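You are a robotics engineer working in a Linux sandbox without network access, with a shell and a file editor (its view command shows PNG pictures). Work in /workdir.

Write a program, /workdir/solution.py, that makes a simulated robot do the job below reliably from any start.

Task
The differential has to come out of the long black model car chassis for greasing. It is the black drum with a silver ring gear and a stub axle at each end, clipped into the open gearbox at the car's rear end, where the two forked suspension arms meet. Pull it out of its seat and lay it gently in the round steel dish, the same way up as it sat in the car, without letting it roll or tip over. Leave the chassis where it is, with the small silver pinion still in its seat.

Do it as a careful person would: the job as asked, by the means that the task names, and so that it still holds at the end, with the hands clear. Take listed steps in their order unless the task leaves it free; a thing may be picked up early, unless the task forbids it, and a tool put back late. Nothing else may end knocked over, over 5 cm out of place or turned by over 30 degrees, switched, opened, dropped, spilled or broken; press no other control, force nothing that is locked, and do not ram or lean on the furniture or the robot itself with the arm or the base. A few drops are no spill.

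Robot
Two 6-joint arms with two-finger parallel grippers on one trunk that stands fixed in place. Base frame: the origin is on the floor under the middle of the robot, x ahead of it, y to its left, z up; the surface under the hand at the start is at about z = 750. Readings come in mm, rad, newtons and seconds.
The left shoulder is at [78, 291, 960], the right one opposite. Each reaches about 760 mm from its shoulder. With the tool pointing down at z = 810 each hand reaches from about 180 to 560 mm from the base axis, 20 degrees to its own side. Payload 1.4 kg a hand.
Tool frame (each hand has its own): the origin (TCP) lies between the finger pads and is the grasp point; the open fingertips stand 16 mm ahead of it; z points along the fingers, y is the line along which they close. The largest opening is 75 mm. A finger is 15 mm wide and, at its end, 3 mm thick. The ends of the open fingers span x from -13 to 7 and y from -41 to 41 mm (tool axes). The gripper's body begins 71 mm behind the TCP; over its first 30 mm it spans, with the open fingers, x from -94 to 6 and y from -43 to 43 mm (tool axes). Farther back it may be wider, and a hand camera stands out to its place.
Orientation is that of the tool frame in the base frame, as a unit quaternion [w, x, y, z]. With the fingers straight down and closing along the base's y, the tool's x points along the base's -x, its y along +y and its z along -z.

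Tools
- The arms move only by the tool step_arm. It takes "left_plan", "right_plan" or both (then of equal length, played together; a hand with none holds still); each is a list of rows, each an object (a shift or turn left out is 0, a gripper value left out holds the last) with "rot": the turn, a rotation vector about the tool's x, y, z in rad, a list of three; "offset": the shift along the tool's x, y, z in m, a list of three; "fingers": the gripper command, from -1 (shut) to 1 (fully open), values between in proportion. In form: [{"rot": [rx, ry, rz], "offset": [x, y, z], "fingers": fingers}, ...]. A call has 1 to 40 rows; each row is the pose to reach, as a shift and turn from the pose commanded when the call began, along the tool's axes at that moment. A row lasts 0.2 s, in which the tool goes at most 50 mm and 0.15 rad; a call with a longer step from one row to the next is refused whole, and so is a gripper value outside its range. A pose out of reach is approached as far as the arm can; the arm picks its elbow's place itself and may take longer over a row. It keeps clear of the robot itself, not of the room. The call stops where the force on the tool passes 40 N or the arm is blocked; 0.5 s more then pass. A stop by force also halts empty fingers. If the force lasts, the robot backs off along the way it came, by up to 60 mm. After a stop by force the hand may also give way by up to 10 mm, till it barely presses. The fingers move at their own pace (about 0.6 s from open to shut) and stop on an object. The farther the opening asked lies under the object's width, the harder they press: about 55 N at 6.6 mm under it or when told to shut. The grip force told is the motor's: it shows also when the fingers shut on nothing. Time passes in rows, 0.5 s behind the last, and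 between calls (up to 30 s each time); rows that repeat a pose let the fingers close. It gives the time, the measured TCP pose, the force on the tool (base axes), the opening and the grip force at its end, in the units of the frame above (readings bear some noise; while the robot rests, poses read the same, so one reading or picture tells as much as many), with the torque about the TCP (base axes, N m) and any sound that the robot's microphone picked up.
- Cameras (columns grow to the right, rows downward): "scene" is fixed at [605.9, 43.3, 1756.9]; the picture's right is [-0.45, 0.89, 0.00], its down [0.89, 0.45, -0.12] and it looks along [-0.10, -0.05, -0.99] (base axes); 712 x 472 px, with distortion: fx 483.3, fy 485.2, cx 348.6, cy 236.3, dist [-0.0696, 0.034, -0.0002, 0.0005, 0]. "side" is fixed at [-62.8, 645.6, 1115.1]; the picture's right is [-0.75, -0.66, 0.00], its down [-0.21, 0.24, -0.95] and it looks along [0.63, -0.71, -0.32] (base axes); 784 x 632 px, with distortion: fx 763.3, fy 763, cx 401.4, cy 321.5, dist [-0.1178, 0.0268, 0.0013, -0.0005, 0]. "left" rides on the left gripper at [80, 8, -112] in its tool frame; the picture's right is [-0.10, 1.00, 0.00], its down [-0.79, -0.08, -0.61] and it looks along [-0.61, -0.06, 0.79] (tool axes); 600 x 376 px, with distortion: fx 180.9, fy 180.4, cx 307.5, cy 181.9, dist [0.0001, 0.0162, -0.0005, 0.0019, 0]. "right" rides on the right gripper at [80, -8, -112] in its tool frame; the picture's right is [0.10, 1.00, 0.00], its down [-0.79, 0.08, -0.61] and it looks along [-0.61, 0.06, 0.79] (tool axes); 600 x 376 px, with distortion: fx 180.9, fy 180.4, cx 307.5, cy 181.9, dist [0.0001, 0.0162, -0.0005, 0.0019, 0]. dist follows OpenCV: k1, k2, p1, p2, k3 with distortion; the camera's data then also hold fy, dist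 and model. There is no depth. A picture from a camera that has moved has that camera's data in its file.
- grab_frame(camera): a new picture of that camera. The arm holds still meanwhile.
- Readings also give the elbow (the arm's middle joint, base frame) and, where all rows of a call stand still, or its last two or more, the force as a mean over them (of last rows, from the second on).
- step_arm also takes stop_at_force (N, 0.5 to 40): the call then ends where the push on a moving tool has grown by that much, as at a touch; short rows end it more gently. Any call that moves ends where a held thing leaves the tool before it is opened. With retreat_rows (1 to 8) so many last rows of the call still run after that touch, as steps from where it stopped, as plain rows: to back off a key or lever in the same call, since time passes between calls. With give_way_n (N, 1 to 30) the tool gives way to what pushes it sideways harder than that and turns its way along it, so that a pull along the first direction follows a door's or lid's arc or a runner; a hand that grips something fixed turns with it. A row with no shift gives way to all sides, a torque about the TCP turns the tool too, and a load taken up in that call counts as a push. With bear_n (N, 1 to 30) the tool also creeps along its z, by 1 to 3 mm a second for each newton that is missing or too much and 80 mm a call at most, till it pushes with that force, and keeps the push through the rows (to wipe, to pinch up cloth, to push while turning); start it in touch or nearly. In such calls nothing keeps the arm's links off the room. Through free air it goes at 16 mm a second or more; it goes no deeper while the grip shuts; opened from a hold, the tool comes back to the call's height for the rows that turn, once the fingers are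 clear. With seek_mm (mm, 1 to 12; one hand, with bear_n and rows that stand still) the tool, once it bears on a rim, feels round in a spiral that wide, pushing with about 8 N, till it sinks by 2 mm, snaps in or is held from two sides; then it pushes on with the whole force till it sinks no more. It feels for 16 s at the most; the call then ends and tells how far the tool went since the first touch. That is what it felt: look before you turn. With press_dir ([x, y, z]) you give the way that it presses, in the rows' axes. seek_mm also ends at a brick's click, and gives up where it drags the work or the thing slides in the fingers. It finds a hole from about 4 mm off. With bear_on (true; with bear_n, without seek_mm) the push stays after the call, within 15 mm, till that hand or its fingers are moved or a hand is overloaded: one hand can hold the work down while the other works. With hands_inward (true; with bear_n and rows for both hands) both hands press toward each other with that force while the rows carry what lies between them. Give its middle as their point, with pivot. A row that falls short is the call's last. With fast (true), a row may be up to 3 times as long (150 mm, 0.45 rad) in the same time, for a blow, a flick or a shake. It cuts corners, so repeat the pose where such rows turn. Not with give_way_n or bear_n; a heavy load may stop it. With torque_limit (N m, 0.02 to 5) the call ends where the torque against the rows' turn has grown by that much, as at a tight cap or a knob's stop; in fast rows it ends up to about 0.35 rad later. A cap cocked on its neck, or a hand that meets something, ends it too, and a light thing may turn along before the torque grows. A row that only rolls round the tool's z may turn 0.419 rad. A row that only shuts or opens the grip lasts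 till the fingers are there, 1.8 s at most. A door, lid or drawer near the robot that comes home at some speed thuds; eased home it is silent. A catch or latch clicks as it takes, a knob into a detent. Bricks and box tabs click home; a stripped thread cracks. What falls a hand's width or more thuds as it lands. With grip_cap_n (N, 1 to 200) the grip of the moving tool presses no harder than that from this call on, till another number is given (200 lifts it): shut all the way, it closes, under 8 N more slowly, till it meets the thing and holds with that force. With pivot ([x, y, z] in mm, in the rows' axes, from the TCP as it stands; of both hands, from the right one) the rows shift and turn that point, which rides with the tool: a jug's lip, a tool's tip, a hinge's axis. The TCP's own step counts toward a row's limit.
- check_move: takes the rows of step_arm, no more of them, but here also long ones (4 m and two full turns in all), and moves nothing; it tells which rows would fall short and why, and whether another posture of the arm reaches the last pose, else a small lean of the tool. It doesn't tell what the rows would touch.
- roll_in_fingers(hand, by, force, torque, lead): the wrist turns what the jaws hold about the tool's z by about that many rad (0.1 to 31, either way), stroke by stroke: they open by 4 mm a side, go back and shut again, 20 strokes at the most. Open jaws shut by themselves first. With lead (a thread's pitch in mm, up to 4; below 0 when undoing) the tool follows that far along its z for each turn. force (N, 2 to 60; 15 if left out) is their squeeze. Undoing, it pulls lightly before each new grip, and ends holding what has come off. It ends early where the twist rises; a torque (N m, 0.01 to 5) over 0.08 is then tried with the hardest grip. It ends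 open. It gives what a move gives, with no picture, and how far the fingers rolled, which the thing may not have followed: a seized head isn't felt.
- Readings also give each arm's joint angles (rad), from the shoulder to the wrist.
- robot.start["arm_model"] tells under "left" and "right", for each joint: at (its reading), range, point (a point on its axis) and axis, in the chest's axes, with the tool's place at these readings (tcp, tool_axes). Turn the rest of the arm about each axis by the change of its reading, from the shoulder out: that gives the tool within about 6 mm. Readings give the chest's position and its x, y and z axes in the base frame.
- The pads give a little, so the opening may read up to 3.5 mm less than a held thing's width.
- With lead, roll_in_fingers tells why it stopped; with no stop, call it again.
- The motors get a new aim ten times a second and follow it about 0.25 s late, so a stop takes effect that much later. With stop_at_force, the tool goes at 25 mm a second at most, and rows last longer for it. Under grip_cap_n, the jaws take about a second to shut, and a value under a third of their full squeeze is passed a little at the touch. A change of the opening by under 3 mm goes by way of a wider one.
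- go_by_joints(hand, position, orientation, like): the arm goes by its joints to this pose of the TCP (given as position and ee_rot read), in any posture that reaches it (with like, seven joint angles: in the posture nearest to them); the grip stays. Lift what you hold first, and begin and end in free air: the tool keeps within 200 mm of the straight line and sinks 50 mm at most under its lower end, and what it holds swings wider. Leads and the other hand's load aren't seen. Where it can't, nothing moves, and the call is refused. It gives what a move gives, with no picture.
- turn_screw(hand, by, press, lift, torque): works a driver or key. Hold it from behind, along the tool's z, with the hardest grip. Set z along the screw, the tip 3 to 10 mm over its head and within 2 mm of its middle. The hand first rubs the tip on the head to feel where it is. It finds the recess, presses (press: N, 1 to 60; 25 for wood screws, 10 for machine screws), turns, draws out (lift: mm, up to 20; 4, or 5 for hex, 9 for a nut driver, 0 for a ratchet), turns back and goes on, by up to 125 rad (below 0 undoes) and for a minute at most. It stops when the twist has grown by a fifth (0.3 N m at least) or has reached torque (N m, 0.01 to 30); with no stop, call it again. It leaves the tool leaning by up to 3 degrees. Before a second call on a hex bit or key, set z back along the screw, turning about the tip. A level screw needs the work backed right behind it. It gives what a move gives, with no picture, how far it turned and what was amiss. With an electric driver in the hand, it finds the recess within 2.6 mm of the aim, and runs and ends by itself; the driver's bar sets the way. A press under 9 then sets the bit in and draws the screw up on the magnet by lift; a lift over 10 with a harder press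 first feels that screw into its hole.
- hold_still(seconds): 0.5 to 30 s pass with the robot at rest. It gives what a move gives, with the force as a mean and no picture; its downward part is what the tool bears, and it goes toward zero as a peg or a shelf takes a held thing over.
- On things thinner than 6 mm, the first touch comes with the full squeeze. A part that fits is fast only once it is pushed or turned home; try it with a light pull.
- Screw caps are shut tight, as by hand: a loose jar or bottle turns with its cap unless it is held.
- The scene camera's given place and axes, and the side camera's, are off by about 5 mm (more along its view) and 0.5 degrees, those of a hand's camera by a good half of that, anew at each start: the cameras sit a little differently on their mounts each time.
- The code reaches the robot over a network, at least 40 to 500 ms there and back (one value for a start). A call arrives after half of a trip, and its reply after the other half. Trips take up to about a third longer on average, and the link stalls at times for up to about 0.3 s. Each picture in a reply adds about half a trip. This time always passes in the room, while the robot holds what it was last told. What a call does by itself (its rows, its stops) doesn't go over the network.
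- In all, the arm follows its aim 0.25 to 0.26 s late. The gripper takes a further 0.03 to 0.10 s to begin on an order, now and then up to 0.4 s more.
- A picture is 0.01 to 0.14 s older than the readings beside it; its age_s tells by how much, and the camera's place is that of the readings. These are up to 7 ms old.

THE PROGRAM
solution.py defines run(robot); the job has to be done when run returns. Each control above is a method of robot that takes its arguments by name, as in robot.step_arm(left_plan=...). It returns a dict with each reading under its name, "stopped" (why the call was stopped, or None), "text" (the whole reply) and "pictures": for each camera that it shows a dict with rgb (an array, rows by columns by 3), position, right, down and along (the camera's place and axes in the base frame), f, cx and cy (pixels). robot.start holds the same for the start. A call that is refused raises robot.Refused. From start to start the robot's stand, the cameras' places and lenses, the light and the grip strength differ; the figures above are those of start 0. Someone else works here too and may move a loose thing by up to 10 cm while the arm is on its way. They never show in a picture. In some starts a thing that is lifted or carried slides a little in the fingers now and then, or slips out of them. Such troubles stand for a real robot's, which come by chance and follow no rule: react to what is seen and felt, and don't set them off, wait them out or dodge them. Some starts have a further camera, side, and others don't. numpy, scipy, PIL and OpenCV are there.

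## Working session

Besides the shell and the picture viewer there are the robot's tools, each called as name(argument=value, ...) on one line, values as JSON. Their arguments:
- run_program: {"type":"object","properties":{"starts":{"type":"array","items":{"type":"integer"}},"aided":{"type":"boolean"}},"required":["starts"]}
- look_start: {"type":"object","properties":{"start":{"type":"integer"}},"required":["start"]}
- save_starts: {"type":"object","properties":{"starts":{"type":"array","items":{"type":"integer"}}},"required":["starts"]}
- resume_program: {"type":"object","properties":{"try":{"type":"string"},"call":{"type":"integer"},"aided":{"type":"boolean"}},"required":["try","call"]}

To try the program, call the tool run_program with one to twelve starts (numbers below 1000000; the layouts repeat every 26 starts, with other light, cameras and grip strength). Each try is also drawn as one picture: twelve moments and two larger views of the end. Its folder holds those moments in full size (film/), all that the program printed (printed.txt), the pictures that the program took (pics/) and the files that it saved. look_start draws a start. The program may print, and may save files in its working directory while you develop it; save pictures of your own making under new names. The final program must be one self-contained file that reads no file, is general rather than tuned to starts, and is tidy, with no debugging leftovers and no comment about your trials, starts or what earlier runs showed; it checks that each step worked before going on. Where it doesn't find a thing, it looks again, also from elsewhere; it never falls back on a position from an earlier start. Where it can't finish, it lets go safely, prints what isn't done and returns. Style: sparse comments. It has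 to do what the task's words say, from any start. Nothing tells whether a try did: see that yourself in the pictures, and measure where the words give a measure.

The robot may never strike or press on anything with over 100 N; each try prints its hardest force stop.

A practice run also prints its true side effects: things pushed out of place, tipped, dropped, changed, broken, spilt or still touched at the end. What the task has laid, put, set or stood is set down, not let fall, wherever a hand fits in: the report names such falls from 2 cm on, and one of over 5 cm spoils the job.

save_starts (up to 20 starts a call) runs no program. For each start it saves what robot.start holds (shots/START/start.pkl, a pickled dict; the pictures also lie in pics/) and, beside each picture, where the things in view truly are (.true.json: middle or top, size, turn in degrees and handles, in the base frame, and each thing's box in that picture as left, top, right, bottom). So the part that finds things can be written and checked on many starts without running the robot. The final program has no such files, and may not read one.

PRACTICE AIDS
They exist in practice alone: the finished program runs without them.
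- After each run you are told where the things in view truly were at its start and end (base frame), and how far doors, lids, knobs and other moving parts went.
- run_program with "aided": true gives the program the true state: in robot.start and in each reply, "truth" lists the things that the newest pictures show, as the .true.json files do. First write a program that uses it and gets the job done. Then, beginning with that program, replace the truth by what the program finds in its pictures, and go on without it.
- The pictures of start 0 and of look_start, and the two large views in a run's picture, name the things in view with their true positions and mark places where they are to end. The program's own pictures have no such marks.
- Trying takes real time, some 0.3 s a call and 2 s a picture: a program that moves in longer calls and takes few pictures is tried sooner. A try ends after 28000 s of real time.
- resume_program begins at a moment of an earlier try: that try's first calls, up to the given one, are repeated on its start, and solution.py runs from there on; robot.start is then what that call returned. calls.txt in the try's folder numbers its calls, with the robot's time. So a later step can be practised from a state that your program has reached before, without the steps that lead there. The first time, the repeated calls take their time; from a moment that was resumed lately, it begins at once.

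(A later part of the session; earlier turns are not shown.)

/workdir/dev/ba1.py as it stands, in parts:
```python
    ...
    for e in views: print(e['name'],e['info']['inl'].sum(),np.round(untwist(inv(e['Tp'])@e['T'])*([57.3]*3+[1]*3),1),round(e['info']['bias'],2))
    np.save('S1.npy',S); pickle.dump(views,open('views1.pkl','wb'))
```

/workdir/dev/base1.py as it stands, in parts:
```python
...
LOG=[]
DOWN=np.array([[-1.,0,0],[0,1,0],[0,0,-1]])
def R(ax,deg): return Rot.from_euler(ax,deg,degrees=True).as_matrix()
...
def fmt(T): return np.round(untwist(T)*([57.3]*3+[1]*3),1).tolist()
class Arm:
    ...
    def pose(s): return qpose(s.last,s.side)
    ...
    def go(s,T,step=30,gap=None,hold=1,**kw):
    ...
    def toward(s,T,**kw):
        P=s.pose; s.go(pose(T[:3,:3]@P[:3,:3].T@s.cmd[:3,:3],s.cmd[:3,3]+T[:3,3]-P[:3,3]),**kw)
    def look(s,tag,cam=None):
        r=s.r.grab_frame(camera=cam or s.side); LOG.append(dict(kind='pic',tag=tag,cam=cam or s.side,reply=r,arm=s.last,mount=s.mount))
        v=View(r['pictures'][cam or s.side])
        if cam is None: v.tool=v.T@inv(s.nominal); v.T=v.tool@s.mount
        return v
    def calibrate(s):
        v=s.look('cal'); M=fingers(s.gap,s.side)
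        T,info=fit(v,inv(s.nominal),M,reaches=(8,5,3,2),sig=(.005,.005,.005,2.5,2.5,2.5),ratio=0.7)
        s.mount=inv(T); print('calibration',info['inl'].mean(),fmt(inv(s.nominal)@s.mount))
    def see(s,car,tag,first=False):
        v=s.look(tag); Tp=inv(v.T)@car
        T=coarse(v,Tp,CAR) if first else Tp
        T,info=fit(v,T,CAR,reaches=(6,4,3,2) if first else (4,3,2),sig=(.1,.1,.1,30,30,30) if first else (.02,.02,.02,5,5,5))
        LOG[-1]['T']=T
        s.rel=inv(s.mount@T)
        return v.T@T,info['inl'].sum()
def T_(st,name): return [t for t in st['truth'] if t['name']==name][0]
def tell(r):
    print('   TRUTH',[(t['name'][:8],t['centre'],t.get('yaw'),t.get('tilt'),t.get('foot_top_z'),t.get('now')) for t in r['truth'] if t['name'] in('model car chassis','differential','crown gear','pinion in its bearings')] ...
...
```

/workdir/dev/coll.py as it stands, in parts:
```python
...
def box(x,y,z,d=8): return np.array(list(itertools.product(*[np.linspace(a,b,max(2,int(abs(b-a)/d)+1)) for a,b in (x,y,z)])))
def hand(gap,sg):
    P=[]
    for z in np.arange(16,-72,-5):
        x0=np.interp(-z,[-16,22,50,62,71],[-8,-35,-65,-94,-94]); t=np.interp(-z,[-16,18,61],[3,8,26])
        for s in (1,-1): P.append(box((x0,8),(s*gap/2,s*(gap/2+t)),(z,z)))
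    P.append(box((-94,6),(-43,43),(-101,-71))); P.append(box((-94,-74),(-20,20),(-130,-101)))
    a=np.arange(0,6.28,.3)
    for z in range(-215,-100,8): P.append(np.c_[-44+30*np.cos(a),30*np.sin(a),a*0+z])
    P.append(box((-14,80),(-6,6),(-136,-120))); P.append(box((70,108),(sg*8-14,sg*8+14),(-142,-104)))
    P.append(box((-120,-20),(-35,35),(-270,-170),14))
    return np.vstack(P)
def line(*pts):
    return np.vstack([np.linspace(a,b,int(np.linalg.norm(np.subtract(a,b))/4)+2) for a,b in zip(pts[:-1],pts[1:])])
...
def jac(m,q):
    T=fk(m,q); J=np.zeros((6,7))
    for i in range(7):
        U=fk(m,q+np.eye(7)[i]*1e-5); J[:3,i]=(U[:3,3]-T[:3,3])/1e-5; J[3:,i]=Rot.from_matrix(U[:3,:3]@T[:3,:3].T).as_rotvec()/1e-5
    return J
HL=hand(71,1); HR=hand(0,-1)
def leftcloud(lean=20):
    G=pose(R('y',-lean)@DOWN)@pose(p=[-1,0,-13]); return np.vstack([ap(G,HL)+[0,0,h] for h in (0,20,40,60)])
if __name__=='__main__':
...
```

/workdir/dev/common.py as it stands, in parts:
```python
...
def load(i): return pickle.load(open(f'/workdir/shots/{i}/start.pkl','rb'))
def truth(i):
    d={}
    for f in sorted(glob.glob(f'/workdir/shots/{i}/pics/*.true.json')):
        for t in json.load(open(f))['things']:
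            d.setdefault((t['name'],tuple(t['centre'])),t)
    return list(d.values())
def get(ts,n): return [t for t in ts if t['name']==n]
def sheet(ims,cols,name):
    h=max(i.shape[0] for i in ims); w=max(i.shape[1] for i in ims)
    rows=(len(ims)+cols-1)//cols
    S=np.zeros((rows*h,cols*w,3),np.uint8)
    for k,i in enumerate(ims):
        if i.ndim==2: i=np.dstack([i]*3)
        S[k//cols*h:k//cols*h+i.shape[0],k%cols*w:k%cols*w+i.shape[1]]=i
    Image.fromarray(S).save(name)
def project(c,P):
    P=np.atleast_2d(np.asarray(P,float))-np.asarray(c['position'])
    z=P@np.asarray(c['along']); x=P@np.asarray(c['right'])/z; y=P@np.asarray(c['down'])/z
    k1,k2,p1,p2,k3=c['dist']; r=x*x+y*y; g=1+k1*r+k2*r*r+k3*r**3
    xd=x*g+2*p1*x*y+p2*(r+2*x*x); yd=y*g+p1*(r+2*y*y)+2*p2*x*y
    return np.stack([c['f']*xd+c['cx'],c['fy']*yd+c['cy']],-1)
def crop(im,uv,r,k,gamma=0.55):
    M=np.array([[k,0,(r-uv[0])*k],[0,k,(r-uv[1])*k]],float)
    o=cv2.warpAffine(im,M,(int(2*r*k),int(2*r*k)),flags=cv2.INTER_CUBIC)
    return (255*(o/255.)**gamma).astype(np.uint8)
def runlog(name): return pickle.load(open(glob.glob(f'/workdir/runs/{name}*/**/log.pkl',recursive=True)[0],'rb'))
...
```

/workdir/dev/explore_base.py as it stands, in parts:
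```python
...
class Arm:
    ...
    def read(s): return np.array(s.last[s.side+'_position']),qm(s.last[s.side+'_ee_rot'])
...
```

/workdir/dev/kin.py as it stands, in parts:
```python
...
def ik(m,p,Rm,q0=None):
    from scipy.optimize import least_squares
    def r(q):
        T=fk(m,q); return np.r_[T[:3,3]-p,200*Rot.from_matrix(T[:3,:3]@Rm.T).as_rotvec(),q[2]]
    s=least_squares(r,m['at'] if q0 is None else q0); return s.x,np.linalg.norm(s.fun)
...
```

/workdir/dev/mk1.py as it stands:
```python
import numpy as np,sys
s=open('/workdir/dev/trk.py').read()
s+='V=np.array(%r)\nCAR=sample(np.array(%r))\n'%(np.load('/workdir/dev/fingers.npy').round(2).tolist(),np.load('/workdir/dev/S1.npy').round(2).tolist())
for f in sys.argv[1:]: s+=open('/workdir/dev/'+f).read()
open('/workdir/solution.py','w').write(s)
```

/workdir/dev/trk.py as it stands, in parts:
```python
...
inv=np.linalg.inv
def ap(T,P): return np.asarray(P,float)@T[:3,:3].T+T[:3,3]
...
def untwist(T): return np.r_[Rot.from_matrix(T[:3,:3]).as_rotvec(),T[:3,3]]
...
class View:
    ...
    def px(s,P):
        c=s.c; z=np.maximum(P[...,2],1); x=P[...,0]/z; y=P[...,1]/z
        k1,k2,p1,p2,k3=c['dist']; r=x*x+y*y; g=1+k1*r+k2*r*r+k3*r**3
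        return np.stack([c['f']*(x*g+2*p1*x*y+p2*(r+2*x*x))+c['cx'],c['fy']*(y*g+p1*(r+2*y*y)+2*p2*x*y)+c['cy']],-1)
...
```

```bash
cd /workdir/dev; python3 - <<'E'
s=open('coll.py').read()
a=s.index("    for z in np.arange(16,-72,-5)"); b=s.index("    P.append(box((-94,6)")
s=s[:a]+"""    for z in np.arange(16,-72,-4):
        x0=np.interp(-z,[-16,22,50,62,71],[-8,-35,-68,-94,-94]); t=np.interp(-z,[-16,18,61],[3,9,26])
        for x in np.linspace(x0,8,int((8-x0)/6)+2):
            tt=np.interp(x,[x0,8],[min(t,8),t])
            for s in (1,-1): P.append([[x,s*gap/2,z],[x,s*(gap/2+tt),z]])
"""+s[b:]
s=s.replace("def leftcloud(lean=20):","def leftcloud(lean=20,gap=71,hs=(0,20,40,60)):\n    HL=hand(gap,1)").replace("for h in (0,20,40,60)])","for h in hs])")
open('coll.py','w').write(s)
E
cat > t.py <<'E'
from coll import *
from scipy.optimize import minimize
OB=np.vstack([line((72,-20,-5),(0,-47,2),(-45,-67,4),(-54,-88,4)),line((-35,-65,4),(-41,-88,4)),line((-61,-66,-15),(-61,62,-15)),box((-18,30),(-31,31),(6,6)),box((-17,17),(-12,12),(17,17))])
to=cKDTree(OB); far=HR[:,2]<-35; near=HR[:,2]<-8
for lean in (12,20):
  tl=cKDTree(leftcloud(lean,66))
  for P in ((-36,-2,0),(-42,-4,0),(-50,-24,-19)):
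    def f(x,pr=False):
        Rm=R('z',x[1])@R('y',-x[0])@R('z',x[2]-x[1])@DOWN; T=pose(Rm,P)@pose(p=[0,0,-16]); C=ap(T,HR)
        low=C[far,2].min()+32; cl=min(60,tl.query(C[::3],distance_upper_bound=60)[0].min()); co=min(30,to.query(C[near][::2],distance_upper_bound=30)[0].min())
        c=-min(cl-5,co+3,low-12)
        if c>0 and not pr: return c
        qs=[]
        for D in ([456,72,782],[406,22,782]):
            q,e=ik(MR,T[:3,3]+D,Rm,[.8,.8,0,1.8,0,1.5,0]); qs.append(q)
            c+=e+60*max(0,abs(q[4])-1.1)+60*max(0,abs(q[6])-1.8)+60*max(0,q[3]-2.8)
        if pr: print(lean,P,np.round(x),'left',round(cl),'car',round(co),'table',round(low),*qs,jac(MR,q)[2].round(),flush=True)
        return c
    for x0s in ([(t,a,y) for t in (40,55,70) for a in (0,25,50,75) for y in (-75,-55,-35,-15)],[(t,a,y) for t in (40,55,70) for a in (50,75,100) for y in (100,120,140)]):
        x0=min(x0s,key=f); r=minimize(f,x0,method='Nelder-Mead',options=dict(maxfev=120,initial_simplex=np.array(x0)+np.vstack([np.zeros(3),np.eye(3)*8])))
        f(r.x,True)
E
time python3 t.py
```

```text
12 (-36, -2, 0) [ 58.  29. -65.] left 27 car 20 table 36 [ 0.81  0.76 -0.    2.26 -0.88  1.82  1.8 ] [ 0.81  0.68  0.    2.56 -1.1   1.83  1.8 ] [  -0. -413.    0. -246. -212.    0.   37.]
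12 (-36, -2, 0) [ 61.  71. 158.] left 24 car 20 table 37 [ 0.72  0.77  0.    2.25 -0.88  1.12 -1.79] [ 0.71  0.69  0.    2.55 -1.1   1.11 -1.8 ] [  -0. -411.    0. -243. -209.  -19.  -38.]
12 (-42, -4, 0) [ 58.  35. -55.] left 29 car 21 table 42 [ 0.76  0.74 -0.    2.27 -0.88  1.69  1.65] [ 0.76  0.66  0.    2.58 -1.1   1.69  1.65] [   0. -406.    0. -244. -208.  -13.   37.]
12 (-42, -4, 0) [ 61.  73. 159.] left 28 car 24 table 36 [ 0.71  0.77  0.    2.26 -0.88  1.08 -1.79] [ 0.69  0.69 -0.    2.57 -1.1   1.06 -1.8 ] [   0. -405.    0. -238. -206.  -24.  -38.]
12 (-50, -24, -19) [ 49.  26. -34.] left 25 car 17 table 34 [ 0.8   0.66 -0.    2.2  -0.54  1.84  1.28] [ 0.81  0.53 -0.    2.51 -0.72  1.84  1.29] [   0. -389.    0. -255. -171.    3.   29.]
12 (-50, -24, -19) [ 44.  49. 153.] left 24 car 16 table 31 [ 0.88  0.69 -0.    2.21 -0.52  1.58 -1.8 ] [ 0.9   0.57 -0.    2.52 -0.72  1.6  -1.78] [   0. -386.    0. -244. -172.   34.  -30.]
20 (-36, -2, 0) [ 59.  29. -56.] left 22 car 24 table 39 [ 0.81  0.75  0.    2.25 -0.88  1.83  1.64] [ 0.81  0.67  0.    2.56 -1.1   1.84  1.64] [   0. -412.    0. -249. -210.    1.   38.]
20 (-36, -2, 0) [ 75.  49. 132.] left 5 car 23 table 13 [ 0.9   0.99  0.    2.28 -1.44  1.61 -1.44] [ 0.93  1.   -0.    2.55 -1.72  1.64 -1.43] [   0. -407.    0. -184. -227.   14.  -42.]
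20 (-42, -4, 0) [ 58.  33. -57.] left 26 car 22 table 42 [ 0.78  0.74  0.    2.28 -0.88  1.75  1.67] [ 0.78  0.66 -0.    2.58 -1.1   1.75  1.67] [   0. -407.    0. -245. -209.   -7.   37.]
20 (-42, -4, 0) [ 70.  50. 140.] left 5 car 25 table 21 [ 0.9   0.92  0.    2.31 -1.3   1.6  -1.57] [ 0.93  0.92  0.    2.59 -1.58  1.62 -1.56] [   0. -402.    0. -192. -223.   18.  -41.]
20 (-50, -24, -19) [ 49.  19. -60.] left 25 car 17 table 34 [ 0.84  0.68  0.    2.22 -0.54  1.95  1.74] [ 0.86  0.56 -0.    2.53 -0.73  1.96  1.75] [   0. -389.    0. -249. -177.   16.   32.]
20 (-50, -24, -19) [ 49.  68. 154.] left 22 car 14 table 34 [ 0.75  0.69 -0.    2.26 -0.62  1.25 -1.79] [ 0.74  0.59 -0.    2.57 -0.82  1.24 -1.8 ] [   0. -389.    0. -243. -185.   -9.  -33.]
real	0m29.685s
user	0m29.571s
sys	0m0.075s
```

```bash
cd /workdir/dev; cat > proto3.py <<'E'
STIFF=np.array([80,80,80,80,10,10,10.])*1000
def fk(m,q):
    T=np.eye(4)
    for a,p,d in zip(m['axis'],m['point'],np.subtract(q,m['at'])):
        Rm=Rot.from_rotvec(np.multiply(a,d)).as_matrix(); T=T@pose(Rm,p-Rm@p)
    return T@pose(np.array(m['tool_axes']).T,m['tcp'])
def flex(arm,q,F,at):
    m=arm.r.start['arm_model'][arm.side]; T=fk(m,q); tip=ap(T,at)
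    J=np.array([(ap(fk(m,q+e*1e-4),at)-tip)/1e-4 for e in np.eye(7)])
    return inv(T)@fk(m,q+J@F/STIFF)
def path(s,Ts,**kw):
    rows=[]
    for T in Ts:
        x=untwist(inv(s.cmd)@T); rows.append(dict(offset=(x[3:]/1000).tolist(),rot=x[:3].tolist()))
    L=s.last=s.r.step_arm(**{s.side+'_plan':rows},**kw); s.cmd=Ts[-1].copy()
    print(' ',s.side,'path t',L['clock'],'at',L[s.side+'_position'],'err',np.round(s.pose[:3,3]-s.cmd[:3,3],1),'F',L[s.side+'_ft_force'],'gap',s.gap,L['stopped'],[l for l in L['text'].split('\n') if 'reach' in l or 'sound' in l or 'heard' in l or 'short' in l])
    LOG.append(dict(kind='move',side=s.side,cmd=s.cmd.copy(),reply={k:v for k,v in L.items() if k!='pictures'}))
def job(robot):
    car0=car=pose(p=T_(robot.start,'differential')['centre'])
    L=Arm(robot,'left'); Rr=Arm(robot,'right')
    L.go(pose(R('z',70)@DOWN,[290,330,860])); L.calibrate()
    L.go(L.cmd,gap=20,hold=4); L.look('cal0')
    Rr.go(pose(R('z',-60)@DOWN,[270,-200,870])); Rr.calibrate()
    Rr.go(Rr.cmd,gap=0,hold=4); Rr.look('cal0')
    H=pose(R('z',31)@R('y',-58)@R('z',-88)@DOWN,[-36,-1,3])@pose(p=[0,0,-16])
    Rr.go(car@pose(p=[20,0,100])@H); rc=car
    for i,h in enumerate((60,35,20,12,12)):
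        rc,k=Rr.see(rc,'r%d'%h,i==0); print('right seen',k,fmt(inv(car0)@rc),fmt(Rr.rel@inv(H)))
        Rr.toward(rc@pose(p=[0,0,h])@H,step=15)
    Rr.look('rlow'); Rr.look('rlow','side')
    away=pose(p=[-45,-70,15])
    Rr.go(rc@away@inv(rc)@Rr.cmd)
    G=pose(R('y',-20)@DOWN)@pose(p=[-1,0,-13])
    L.go(car@pose(p=[0,0,75])@G,gap=71)
    first=True
    for h,n in ((50,1),(35,1),(25,1),(17,2),(11,1),(6,1),(2,1),(0,2)):
        for i in range(n):
            car,k=L.see(car,'h%d'%h,first); first=False
            print('seen',k,'off',fmt(L.rel@inv(G)))
            L.toward(car@pose(p=[0,0,h])@G,step=4 if h<20 else 15)
    car,k=L.see(car,'down'); print('seen',k,'off',fmt(L.rel@inv(G)))
    L.go(L.cmd,gap=0,hold=5); car,k=L.see(car,'shut'); print('seen',k,'off',fmt(L.rel@inv(G))); tell(L.last)
    Rr.go(rc@pose(p=[-15,-15,14])@H,step=15); Rr.toward(rc@pose(p=[0,0,10])@H,step=8); L.look('near'); Rr.toward(rc@pose(p=[0,0,-4])@H,step=3)
    L.look('touch'); Rr.look('touch'); Rr.look('touch','side')
    q=np.array(Rr.last['right_joint angles']); C=Rr.cmd
    for a,b in ((0,6),(6,12),(12,18)):
        path(Rr,[C@flex(Rr,q,np.array([0,0,-f]),[0,0,16]) for f in np.r_[np.linspace(a,b,7)[1:],b,b]]); tell(Rr.last)
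    L.look('press'); Rr.look('press','side')
    z0=L.pose[2,3]; q=np.array(L.last['left_joint angles']); C=pose(p=[0,0,0])@L.pose
    for f in range(2,26,2):
        path(L,[C@flex(L,q,np.array([-.17*g,.1*g,g]),[0,0,13]) for g in (f-1,f,f)]); print('  right',L.last['right_position'],L.last['right_ft_force']); L.look('up'); tell(LOG[-1]['reply'])
        if L.pose[2,3]>z0+10: break
    L.look('up','side')
E
python3 mk1.py base1.py proto3.py
```

```text
(no output)
```

run_program(starts=[0], aided=true)

```text
start 0: the program ran to its end; ended at 84 s after 67 calls; force stops 0; side effects: chassis is still touched; crown gear is still touched; picture: runs/007_start0/film.png
truly, at the start (base frame, mm): model car chassis middle [642.0, 70.0, 766.0], turned -90.0 degrees; steel parts dish middle [330.0, 250.0, 760.0], turned -90.0 degrees; right suspension arm middle [452.0, 22.0, 779.0], turned to -0.0 degrees (shut 0.0, open 22.0); steel washer middle [327.0, 276.0, 755.0], turned -50.0 degrees; steel washer middle [348.0, 272.0, 755.0], turned -90.0 degrees; differential middle [456.0, 72.0, 782.0], turned -90.0 degrees; crown gear middle [456.0, 75.0, 782.0], turned to -0.0 degrees (shut 0.0, open 360.0); left suspension arm middle [453.0, 117.0, 777.0], turned to -0.0 degrees (shut 0.0, open 22.0); pinion shaft middle [481.0, 71.0, 782.0], turned to -0.0 degrees (shut 0.0, open 360.0); pinion in its bearings middle [482.0, 71.0, 782.0], turned -90.0 degrees; drive shaft middle [528.0, -290.0, 753.0], turned -94.0 degrees; drive shaft middle [550.0, -290.0, 753.0], turned -84.0 degrees; hub carrier middle [468.0, -364.0, 766.0], turned -70.0 degrees; 2 mm black hex key middle [600.0, 175.0, 751.0], turned -102.0 degrees; small screwdriver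 middle [535.0, 414.0, 758.0], turned 7.0 degrees; hub carrier middle [467.0, -411.0, 766.0], turned -120.0 degrees
truly, at the end (base frame, mm): model car chassis middle [642.0, 70.0, 766.0], turned -90.0 degrees; steel parts dish middle [330.0, 250.0, 760.0], turned -90.0 degrees; differential middle [461.0, 70.0, 795.0], turned -90.0 degrees; crown gear middle [461.0, 72.0, 795.0], turned to -1.0 degrees (shut 0.0, open 360.0); right suspension arm middle [451.0, 22.0, 779.0], turned to -0.0 degrees (shut 0.0, open 22.0); left suspension arm middle [453.0, 118.0, 777.0], turned to -0.0 degrees (shut 0.0, open 22.0); 2 mm black hex key middle [600.0, 175.0, 751.0], turned -102.0 degrees; steel washer middle [348.0, 272.0, 755.0], turned -90.0 degrees; steel washer middle [327.0, 276.0, 755.0], turned -50.0 degrees; drive cup middle [704.0, 232.0, 756.0], turned 47.0 degrees; thread lock tube middle [629.0, 338.0, 756.0], turned 39.0 degrees; white cap middle [610.0, 361.0, 758.0], turned 39.0 degrees; small screwdriver middle [535.0, 414.0, 758.0], turned 7.0 degrees; cocktail stick middle [673.0, 342.0, 751.0], turned -18.0 degrees; drive shaft middle [528.0, -290.0, 753.0], turned -94.0 degrees; drive shaft middle [550.0, -290.0, 753.0], turned -84.0 degrees
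truly, parts that move: right suspension arm turns from 0 (shut) to 22 (open) degrees: -0 at the start, -0 to -0 on the way, -0 at the end; crown gear turns from 0 (shut) to 360 (open) degrees: -0 at the start, -1 to 0.1 on the way, -1 at the end; left suspension arm turns from 0 (shut) to 22 (open) degrees: -0 at the start, -0 to -0 on the way, -0 at the end; pinion shaft turns from 0 (shut) to 360 (open) degrees: -0 at the start, -0 to 0.2 on the way, 0.2 at the end
[0.5, -0.1, 0.1] gap 0.0 stopped in row 8 (right hand): the arm was blocked (hand on something outside); the commanded pose is now the measured one []
   TRUTH [('model ca', [642.0, 70.0, 766.0], -90.0, 0, [750.0, 782.0], None), ('differen', [456.0, 73.0, 782.0], -90.0, 0, [776.0, 788.0], None), ('crown ge', [456.0, 75.0, 782.0], None, None, None, 0.0), ('pinion i', [482.0, 71.0, 782.0], -90.0, 0, [776.0, 788.0], None)]
  right path t 73.8 at [405.5, 65.7, 792.1] err [ 91.8  95.9 128.2] F [-0.6, -2.1, 8.1] gap 0.0 None []
   TRUTH [('model ca', [642.0, 70.0, 766.0], -90.0, 0, [750.0, 782.0], None), ('differen', [456.0, 73.0, 782.0], -90.0, 0, [776.0, 788.0], None), ('crown ge', [456.0, 75.0, 782.0], None, None, None, 0.0), ('pinion i', [482.0, 71.0, 782.0], -90.0, 0, [776.0, 788.0], None)]
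  left path t 76.5 at [450.2, 65.0, 799.8] err [-2.2  1.8 -5. ] F [3.3, -1.4, -1.8] gap 61.2 None []
  right [405.5, 65.8, 792.1] [-1.7, -2.1, 9.3]
   TRUTH [('model ca', [642.0, 70.0, 766.0], -90.0, 0, [750.0, 782.0], None), ('differen', [456.0, 73.0, 782.0], -90.0, 0, [776.0, 788.0], None), ('crown ge', [456.0, 75.0, 782.0], None, None, None, 0.1), ('pinion i', [482.0, 71.0, 782.0], -90.0, 0, [776.0, 788.0], None)]
  left path t 78.6 at [450.4, 64.6, 803.0] err [-4.8  2.7 -7.6] F [1.5, -0.4, -0.7] gap 61.2 None ['heard: pop']
  right [405.5, 65.8, 792.1] [-1.8, -1.1, 8.6]
   TRUTH [('model ca', [642.0, 70.0, 766.0], -90.0, 0, [750.0, 782.0], None), ('differen', [456.0, 72.0, 785.0], -90.0, 1, [779.0, 791.0], None), ('crown ge', [456.0, 75.0, 785.0], None, None, None, -1.0), ('pinion i', [482.0, 71.0, 782.0], -90.0, 0, [776.0, 788.0], None)]
  left path t 80.8 at [452.9, 63.8, 807.5] err [-5.1  3.2 -8.9] F [3.1, -2.2, -2.8] gap 61.2 None []
  right [405.5, 65.8, 792.1] [-1.9, -2.5, 9.4]
   TRUTH [('model ca', [642.0, 70.0, 766.0], -90.0, 0, [750.0, 782.0], None), ('differen', [459.0, 71.0, 790.0], -90.0, 2, [783.0, 796.0], None), ('crown ge', [459.0, 74.0, 790.0], None, None, None, -1.0), ('pinion i', [482.0, 71.0, 782.0], -90.0, 0, [776.0, 788.0], None)]
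  left path t 83.0 at [454.6, 62.6, 813.3] err [-6.1  3.2 -8.9] F [1.8, -1.5, -2.7] gap 61.2 None []
  right [405.5, 65.8, 792.1] [-2.2, -2.5, 9.3]
   TRUTH [('model ca', [642.0, 70.0, 766.0], -90.0, 0, [750.0, 782.0], None), ('differen', [461.0, 70.0, 795.0], -90.0, 3, [789.0, 802.0], None), ('crown ge', [461.0, 72.0, 795.0], None, None, None, -1.0), ('pinion i', [482.0, 71.0, 782.0], -90.0, 0, [776.0, 788.0], None)]
```

```bash
cd /workdir; grep -v TRUTH runs/007_start0/printed.txt | cut -c1-220 | grep -v "^  left t [1-5]"; cd dev; cat > t.py <<'E'
from common import *
L=runlog('007_start0')
ims=[]
for e in L:
    if e['kind']=='pic' and (e['tag'] in('r60','r20','rlow','near','touch','press') or e is L[-1] or e is L[-2]):
        c=e['reply']['pictures'][e['cam']]
        ims.append((255*(c['rgb']/255.)**.6).astype(np.uint8) if e['cam']!='side' else crop(c['rgb'],project(c,[400,50,830])[0],150,2)[112:488])
sheet(ims,3,'a.png')
E
python3 t.py
```

```text
calibration 0.9888888888888889 [0.1, 0.2, 0.3, 2.0, 0.7, -4.2]
  left t 6.1 at [290.5, 331.0, 862.7] err [0.5 1.  2.7] F [-0.7, 0.2, 0.6] gap 19.9 0.1 None []
  right t 9.6 at [270.1, -198.6, 870.4] err [0.1 1.4 0.4] F [1.4, 1.9, 0.0] gap 74.9 0.1 None []
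calibration 0.9777777777777777 [0.0, 0.0, -0.1, 1.7, 0.2, -0.5]
  right t 12.6 at [269.9, -198.9, 870.2] err [-0.1  1.1  0.2] F [-0.5, 0.6, 0.4] gap 0.0 40.3 None []
  right t 16.5 at [426.9, 63.4, 895.6] err [-1.5 -0.6  2.1] F [-1.6, -4.0, 1.4] gap 0.0 39.8 None []
right seen 314 [-0.4, -0.6, 2.1, -1.8, -0.6, 8.1] [0.2, 0.6, -2.2, 21.7, -3.1, 94.7]
  right t 18.9 at [410.9, 63.3, 865.4] err [3.2 0.6 6.4] F [1.3, 0.4, 2.3] gap 0.0 40.5 None []
right seen 262 [-0.6, -0.6, 2.1, -3.2, 0.7, 7.9] [0.4, -0.3, -0.6, 6.5, -2.7, 65.5]
  right t 21.0 at [403.9, 64.1, 834.8] err [2.1 1.2 5.2] F [0.1, 0.9, 1.4] gap 0.0 40.2 None []
right seen 198 [-0.6, -0.7, 2.2, -3.5, 1.1, 8.2] [-0.1, -0.1, 0.2, -0.5, -0.7, 35.0]
  right t 22.9 at [402.8, 63.0, 817.7] err [0.1 0.6 1.7] F [-0.9, -1.5, 2.4] gap 0.0 40.4 None []
right seen 165 [-0.6, -0.8, 2.1, -3.0, 1.4, 8.2] [-0.6, 0.4, 0.3, -2.1, -2.2, 17.4]
  right t 24.8 at [404.3, 62.9, 811.4] err [-0.9 -0.3 -0. ] F [-2.3, -1.2, 1.3] gap 0.0 40.5 None []
right seen 170 [-0.6, -0.8, 1.9, -2.4, 0.7, 8.1] [-0.5, 0.3, 0.3, -1.5, -1.6, 11.3]
  right t 26.8 at [405.9, 63.6, 812.9] err [-1.  -0.1 -0.2] F [-1.6, -1.7, 2.8] gap 0.0 40.7 None []
  right t 29.7 at [363.4, -7.4, 823.7] err [-0.7  0.2 -4.5] F [1.9, 2.7, -2.7] gap 0.0 40.2 None []
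seen 282 off [-0.1, 1.5, 2.1, -1.0, 8.5, 70.3]
seen 290 off [0.1, -0.1, 0.2, 3.4, -2.0, 52.5]
seen 269 off [0.6, 0.3, -0.1, 1.5, -0.7, 33.1]
seen 230 off [0.5, 0.2, -0.1, -1.5, 1.1, 21.5]
seen 240 off [-0.3, -0.3, -0.0, 1.8, -0.7, 20.4]
seen 225 off [-0.3, -0.4, -0.1, 1.2, -0.3, 17.6]
seen 196 off [0.1, 0.5, -0.1, -1.7, 1.5, 8.5]
seen 189 off [-0.2, 0.1, -0.1, 0.5, 0.1, 6.3]
seen 188 off [-0.2, 0.1, -0.1, 1.1, -0.2, 2.4]
seen 186 off [-0.1, -0.2, 0.2, 2.4, -0.1, -0.3]
seen 172 off [0.3, 0.3, 0.2, -1.4, 2.0, -3.8]
seen 186 off [0.3, 0.4, 0.3, -1.6, 1.0, -4.0]
  right t 59.5 at [392.3, 48.5, 819.9] err [0.9 0.6 4.9] F [-1.7, -2.3, 2.8] gap 0.0 40.6 None []
  right t 61.2 at [405.3, 62.7, 811.3] err [ 0.2 -0.   5.2] F [-1.4, -2.9, 1.8] gap 0.0 40.6 None []
  right t 63.9 at [405.1, 62.5, 794.7] err [-0.8 -0.7  2.8] F [-1.9, -1.8, 2.6] gap 0.0 40.5 None []
  right path t 68.2 at [404.8, 62.0, 792.2] err [24.7 25.  50.6] F [-0.4, -0.2, 7.6] gap 0.0 None []
  right path t 71.3 at [408.9, 66.4, 802.3] err [ 59.9  60.9 103.8] F [0.5, -0.1, 0.1] gap 0.0 stopped in row 8 (right hand): the arm was blocked (hand on something outside); the commanded pose is now the measured one []
  right path t 73.8 at [405.5, 65.7, 792.1] err [ 91.8  95.9 128.2] F [-0.6, -2.1, 8.1] gap 0.0 None []
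  left path t 76.5 at [450.2, 65.0, 799.8] err [-2.2  1.8 -5. ] F [3.3, -1.4, -1.8] gap 61.2 None []
  right [405.5, 65.8, 792.1] [-1.7, -2.1, 9.3]
  left path t 78.6 at [450.4, 64.6, 803.0] err [-4.8  2.7 -7.6] F [1.5, -0.4, -0.7] gap 61.2 None ['heard: pop']
  right [405.5, 65.8, 792.1] [-1.8, -1.1, 8.6]
  left path t 80.8 at [452.9, 63.8, 807.5] err [-5.1  3.2 -8.9] F [3.1, -2.2, -2.8] gap 61.2 None []
  right [405.5, 65.8, 792.1] [-1.9, -2.5, 9.4]
  left path t 83.0 at [454.6, 62.6, 813.3] err [-6.1  3.2 -8.9] F [1.8, -1.5, -2.7] gap 61.2 None []
  right [405.5, 65.8, 792.1] [-2.2, -2.5, 9.3]
```

View /workdir/dev/a.png

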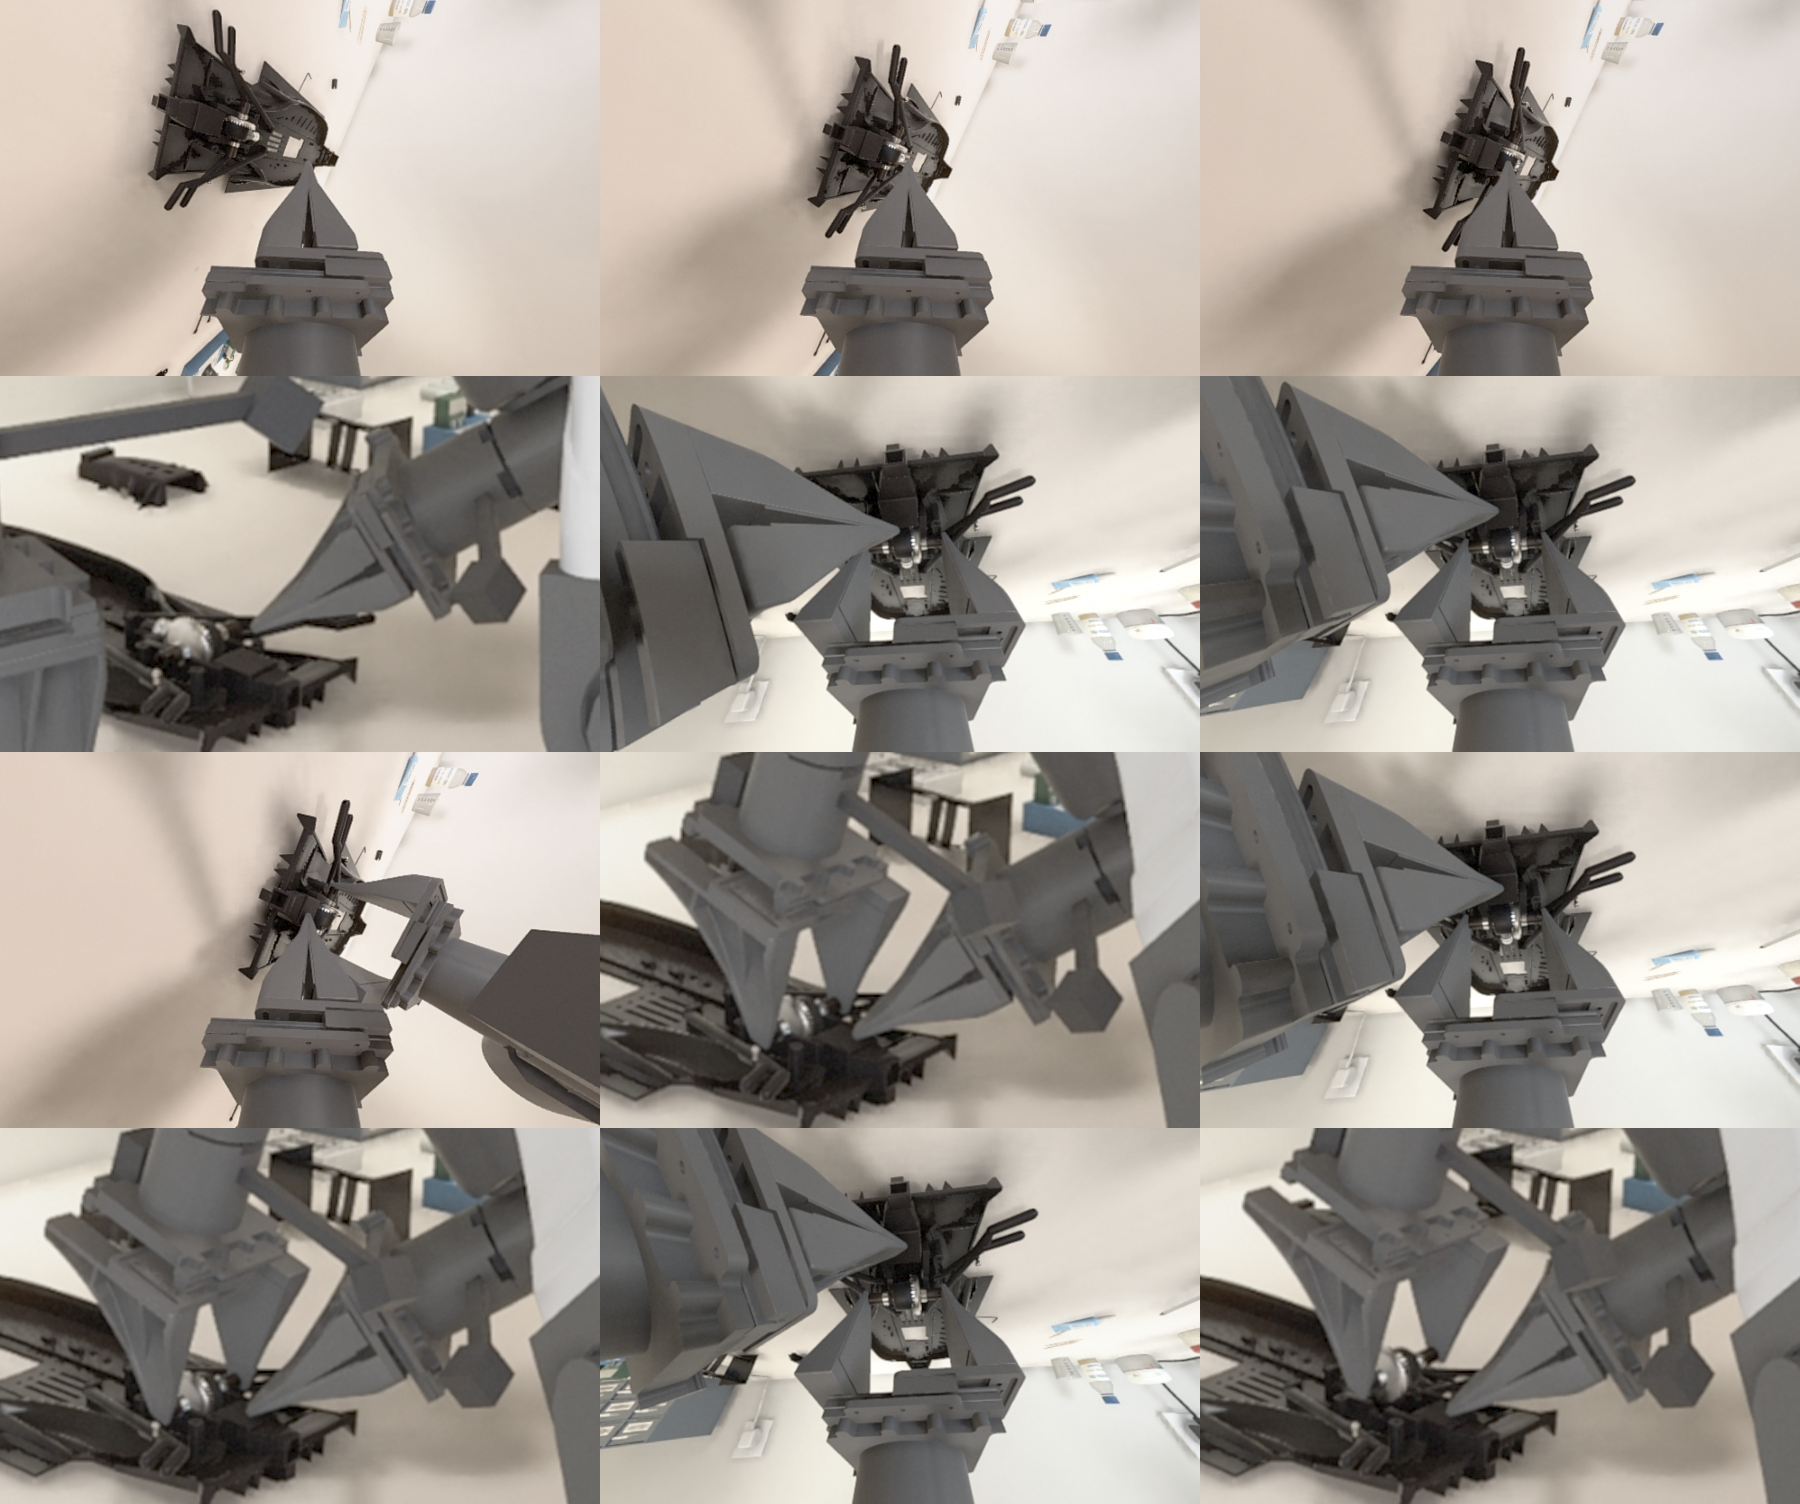

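```bash
cd /workdir/dev; cat > t.py <<'E'
from common import *
ims=[]
for st in range(13):
    s=load(st); D=get(truth(st),'steel parts dish')[0]['centre']
    for cam in ('scene','left'):
        c=s['pictures'][cam]; uv=project(c,D)[0]; r=45 if cam=='scene' else 75
        ims.append(crop(c['rgb'],uv,r,110/r,1))
for run in ('003_start0','003_start1','003_start2','003_start3'):
    for e in runlog(run):
        if e['tag']=='dish':
            c=e['reply']['pictures']['left']; D=get(truth(int(run[-1])),'steel parts dish')[0]['centre']; ims.append(crop(c['rgb'],project(c,D)[0],100,1.1,1))
sheet(ims,8,'a.png')
E
python3 t.py
```

```text
(no output)
```

View /workdir/dev/a.png

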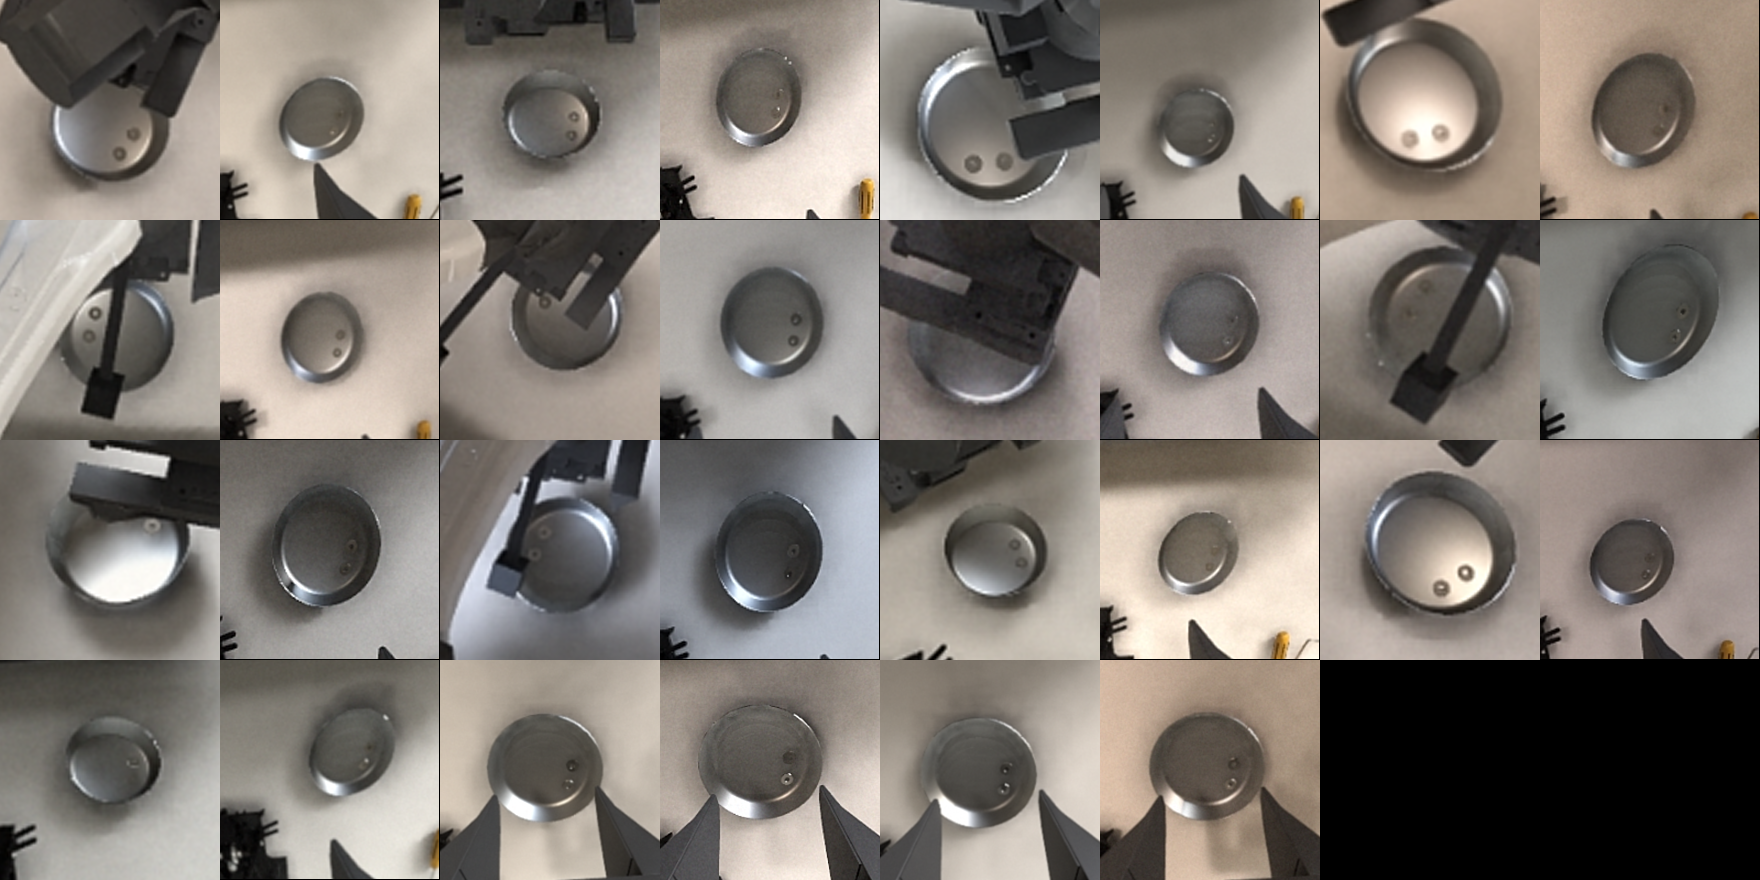

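```bash
cd /workdir/dev; cat > t.py <<'E'
from common import *; from trk import *
views=pickle.load(open('views1.pkl','rb'))
acc=[]
k=2.5
X,Y=np.meshgrid(np.arange(-100,480,1/k),np.arange(130,-130,-1/k))
for e in views:
    if e['name'].startswith('scene'):
        uv=e['v'].px(ap(e['T'],np.stack([X,Y,X*0-18],-1))).astype(np.float32)
        acc.append(cv2.remap(e['v'].g,uv[...,0],uv[...,1],cv2.INTER_CUBIC)/e['v'].white)
o=np.dstack([(np.clip(np.median(acc,0),0,1)**.6*255).astype(np.uint8)]*3).copy()
for x in range(-80,480,20): cv2.putText(o,str(x),(int((x+100)*k),12),0,.4,(255,0,0)); cv2.line(o,(int((x+100)*k),0),(int((x+100)*k),25),(255,0,0))
for y in range(-120,130,20): cv2.putText(o,str(y),(2,int((130-y)*k)),0,.4,(255,0,0)); cv2.line(o,(0,int((130-y)*k)),(30,int((130-y)*k)),(255,0,0))
Image.fromarray(o).save('a.png')
sheet([cv2.resize(load(st)['pictures']['scene']['rgb'],(450,300)) for st in range(12)],4,'b.png')
E
python3 t.py
```

```text
(no output)
```

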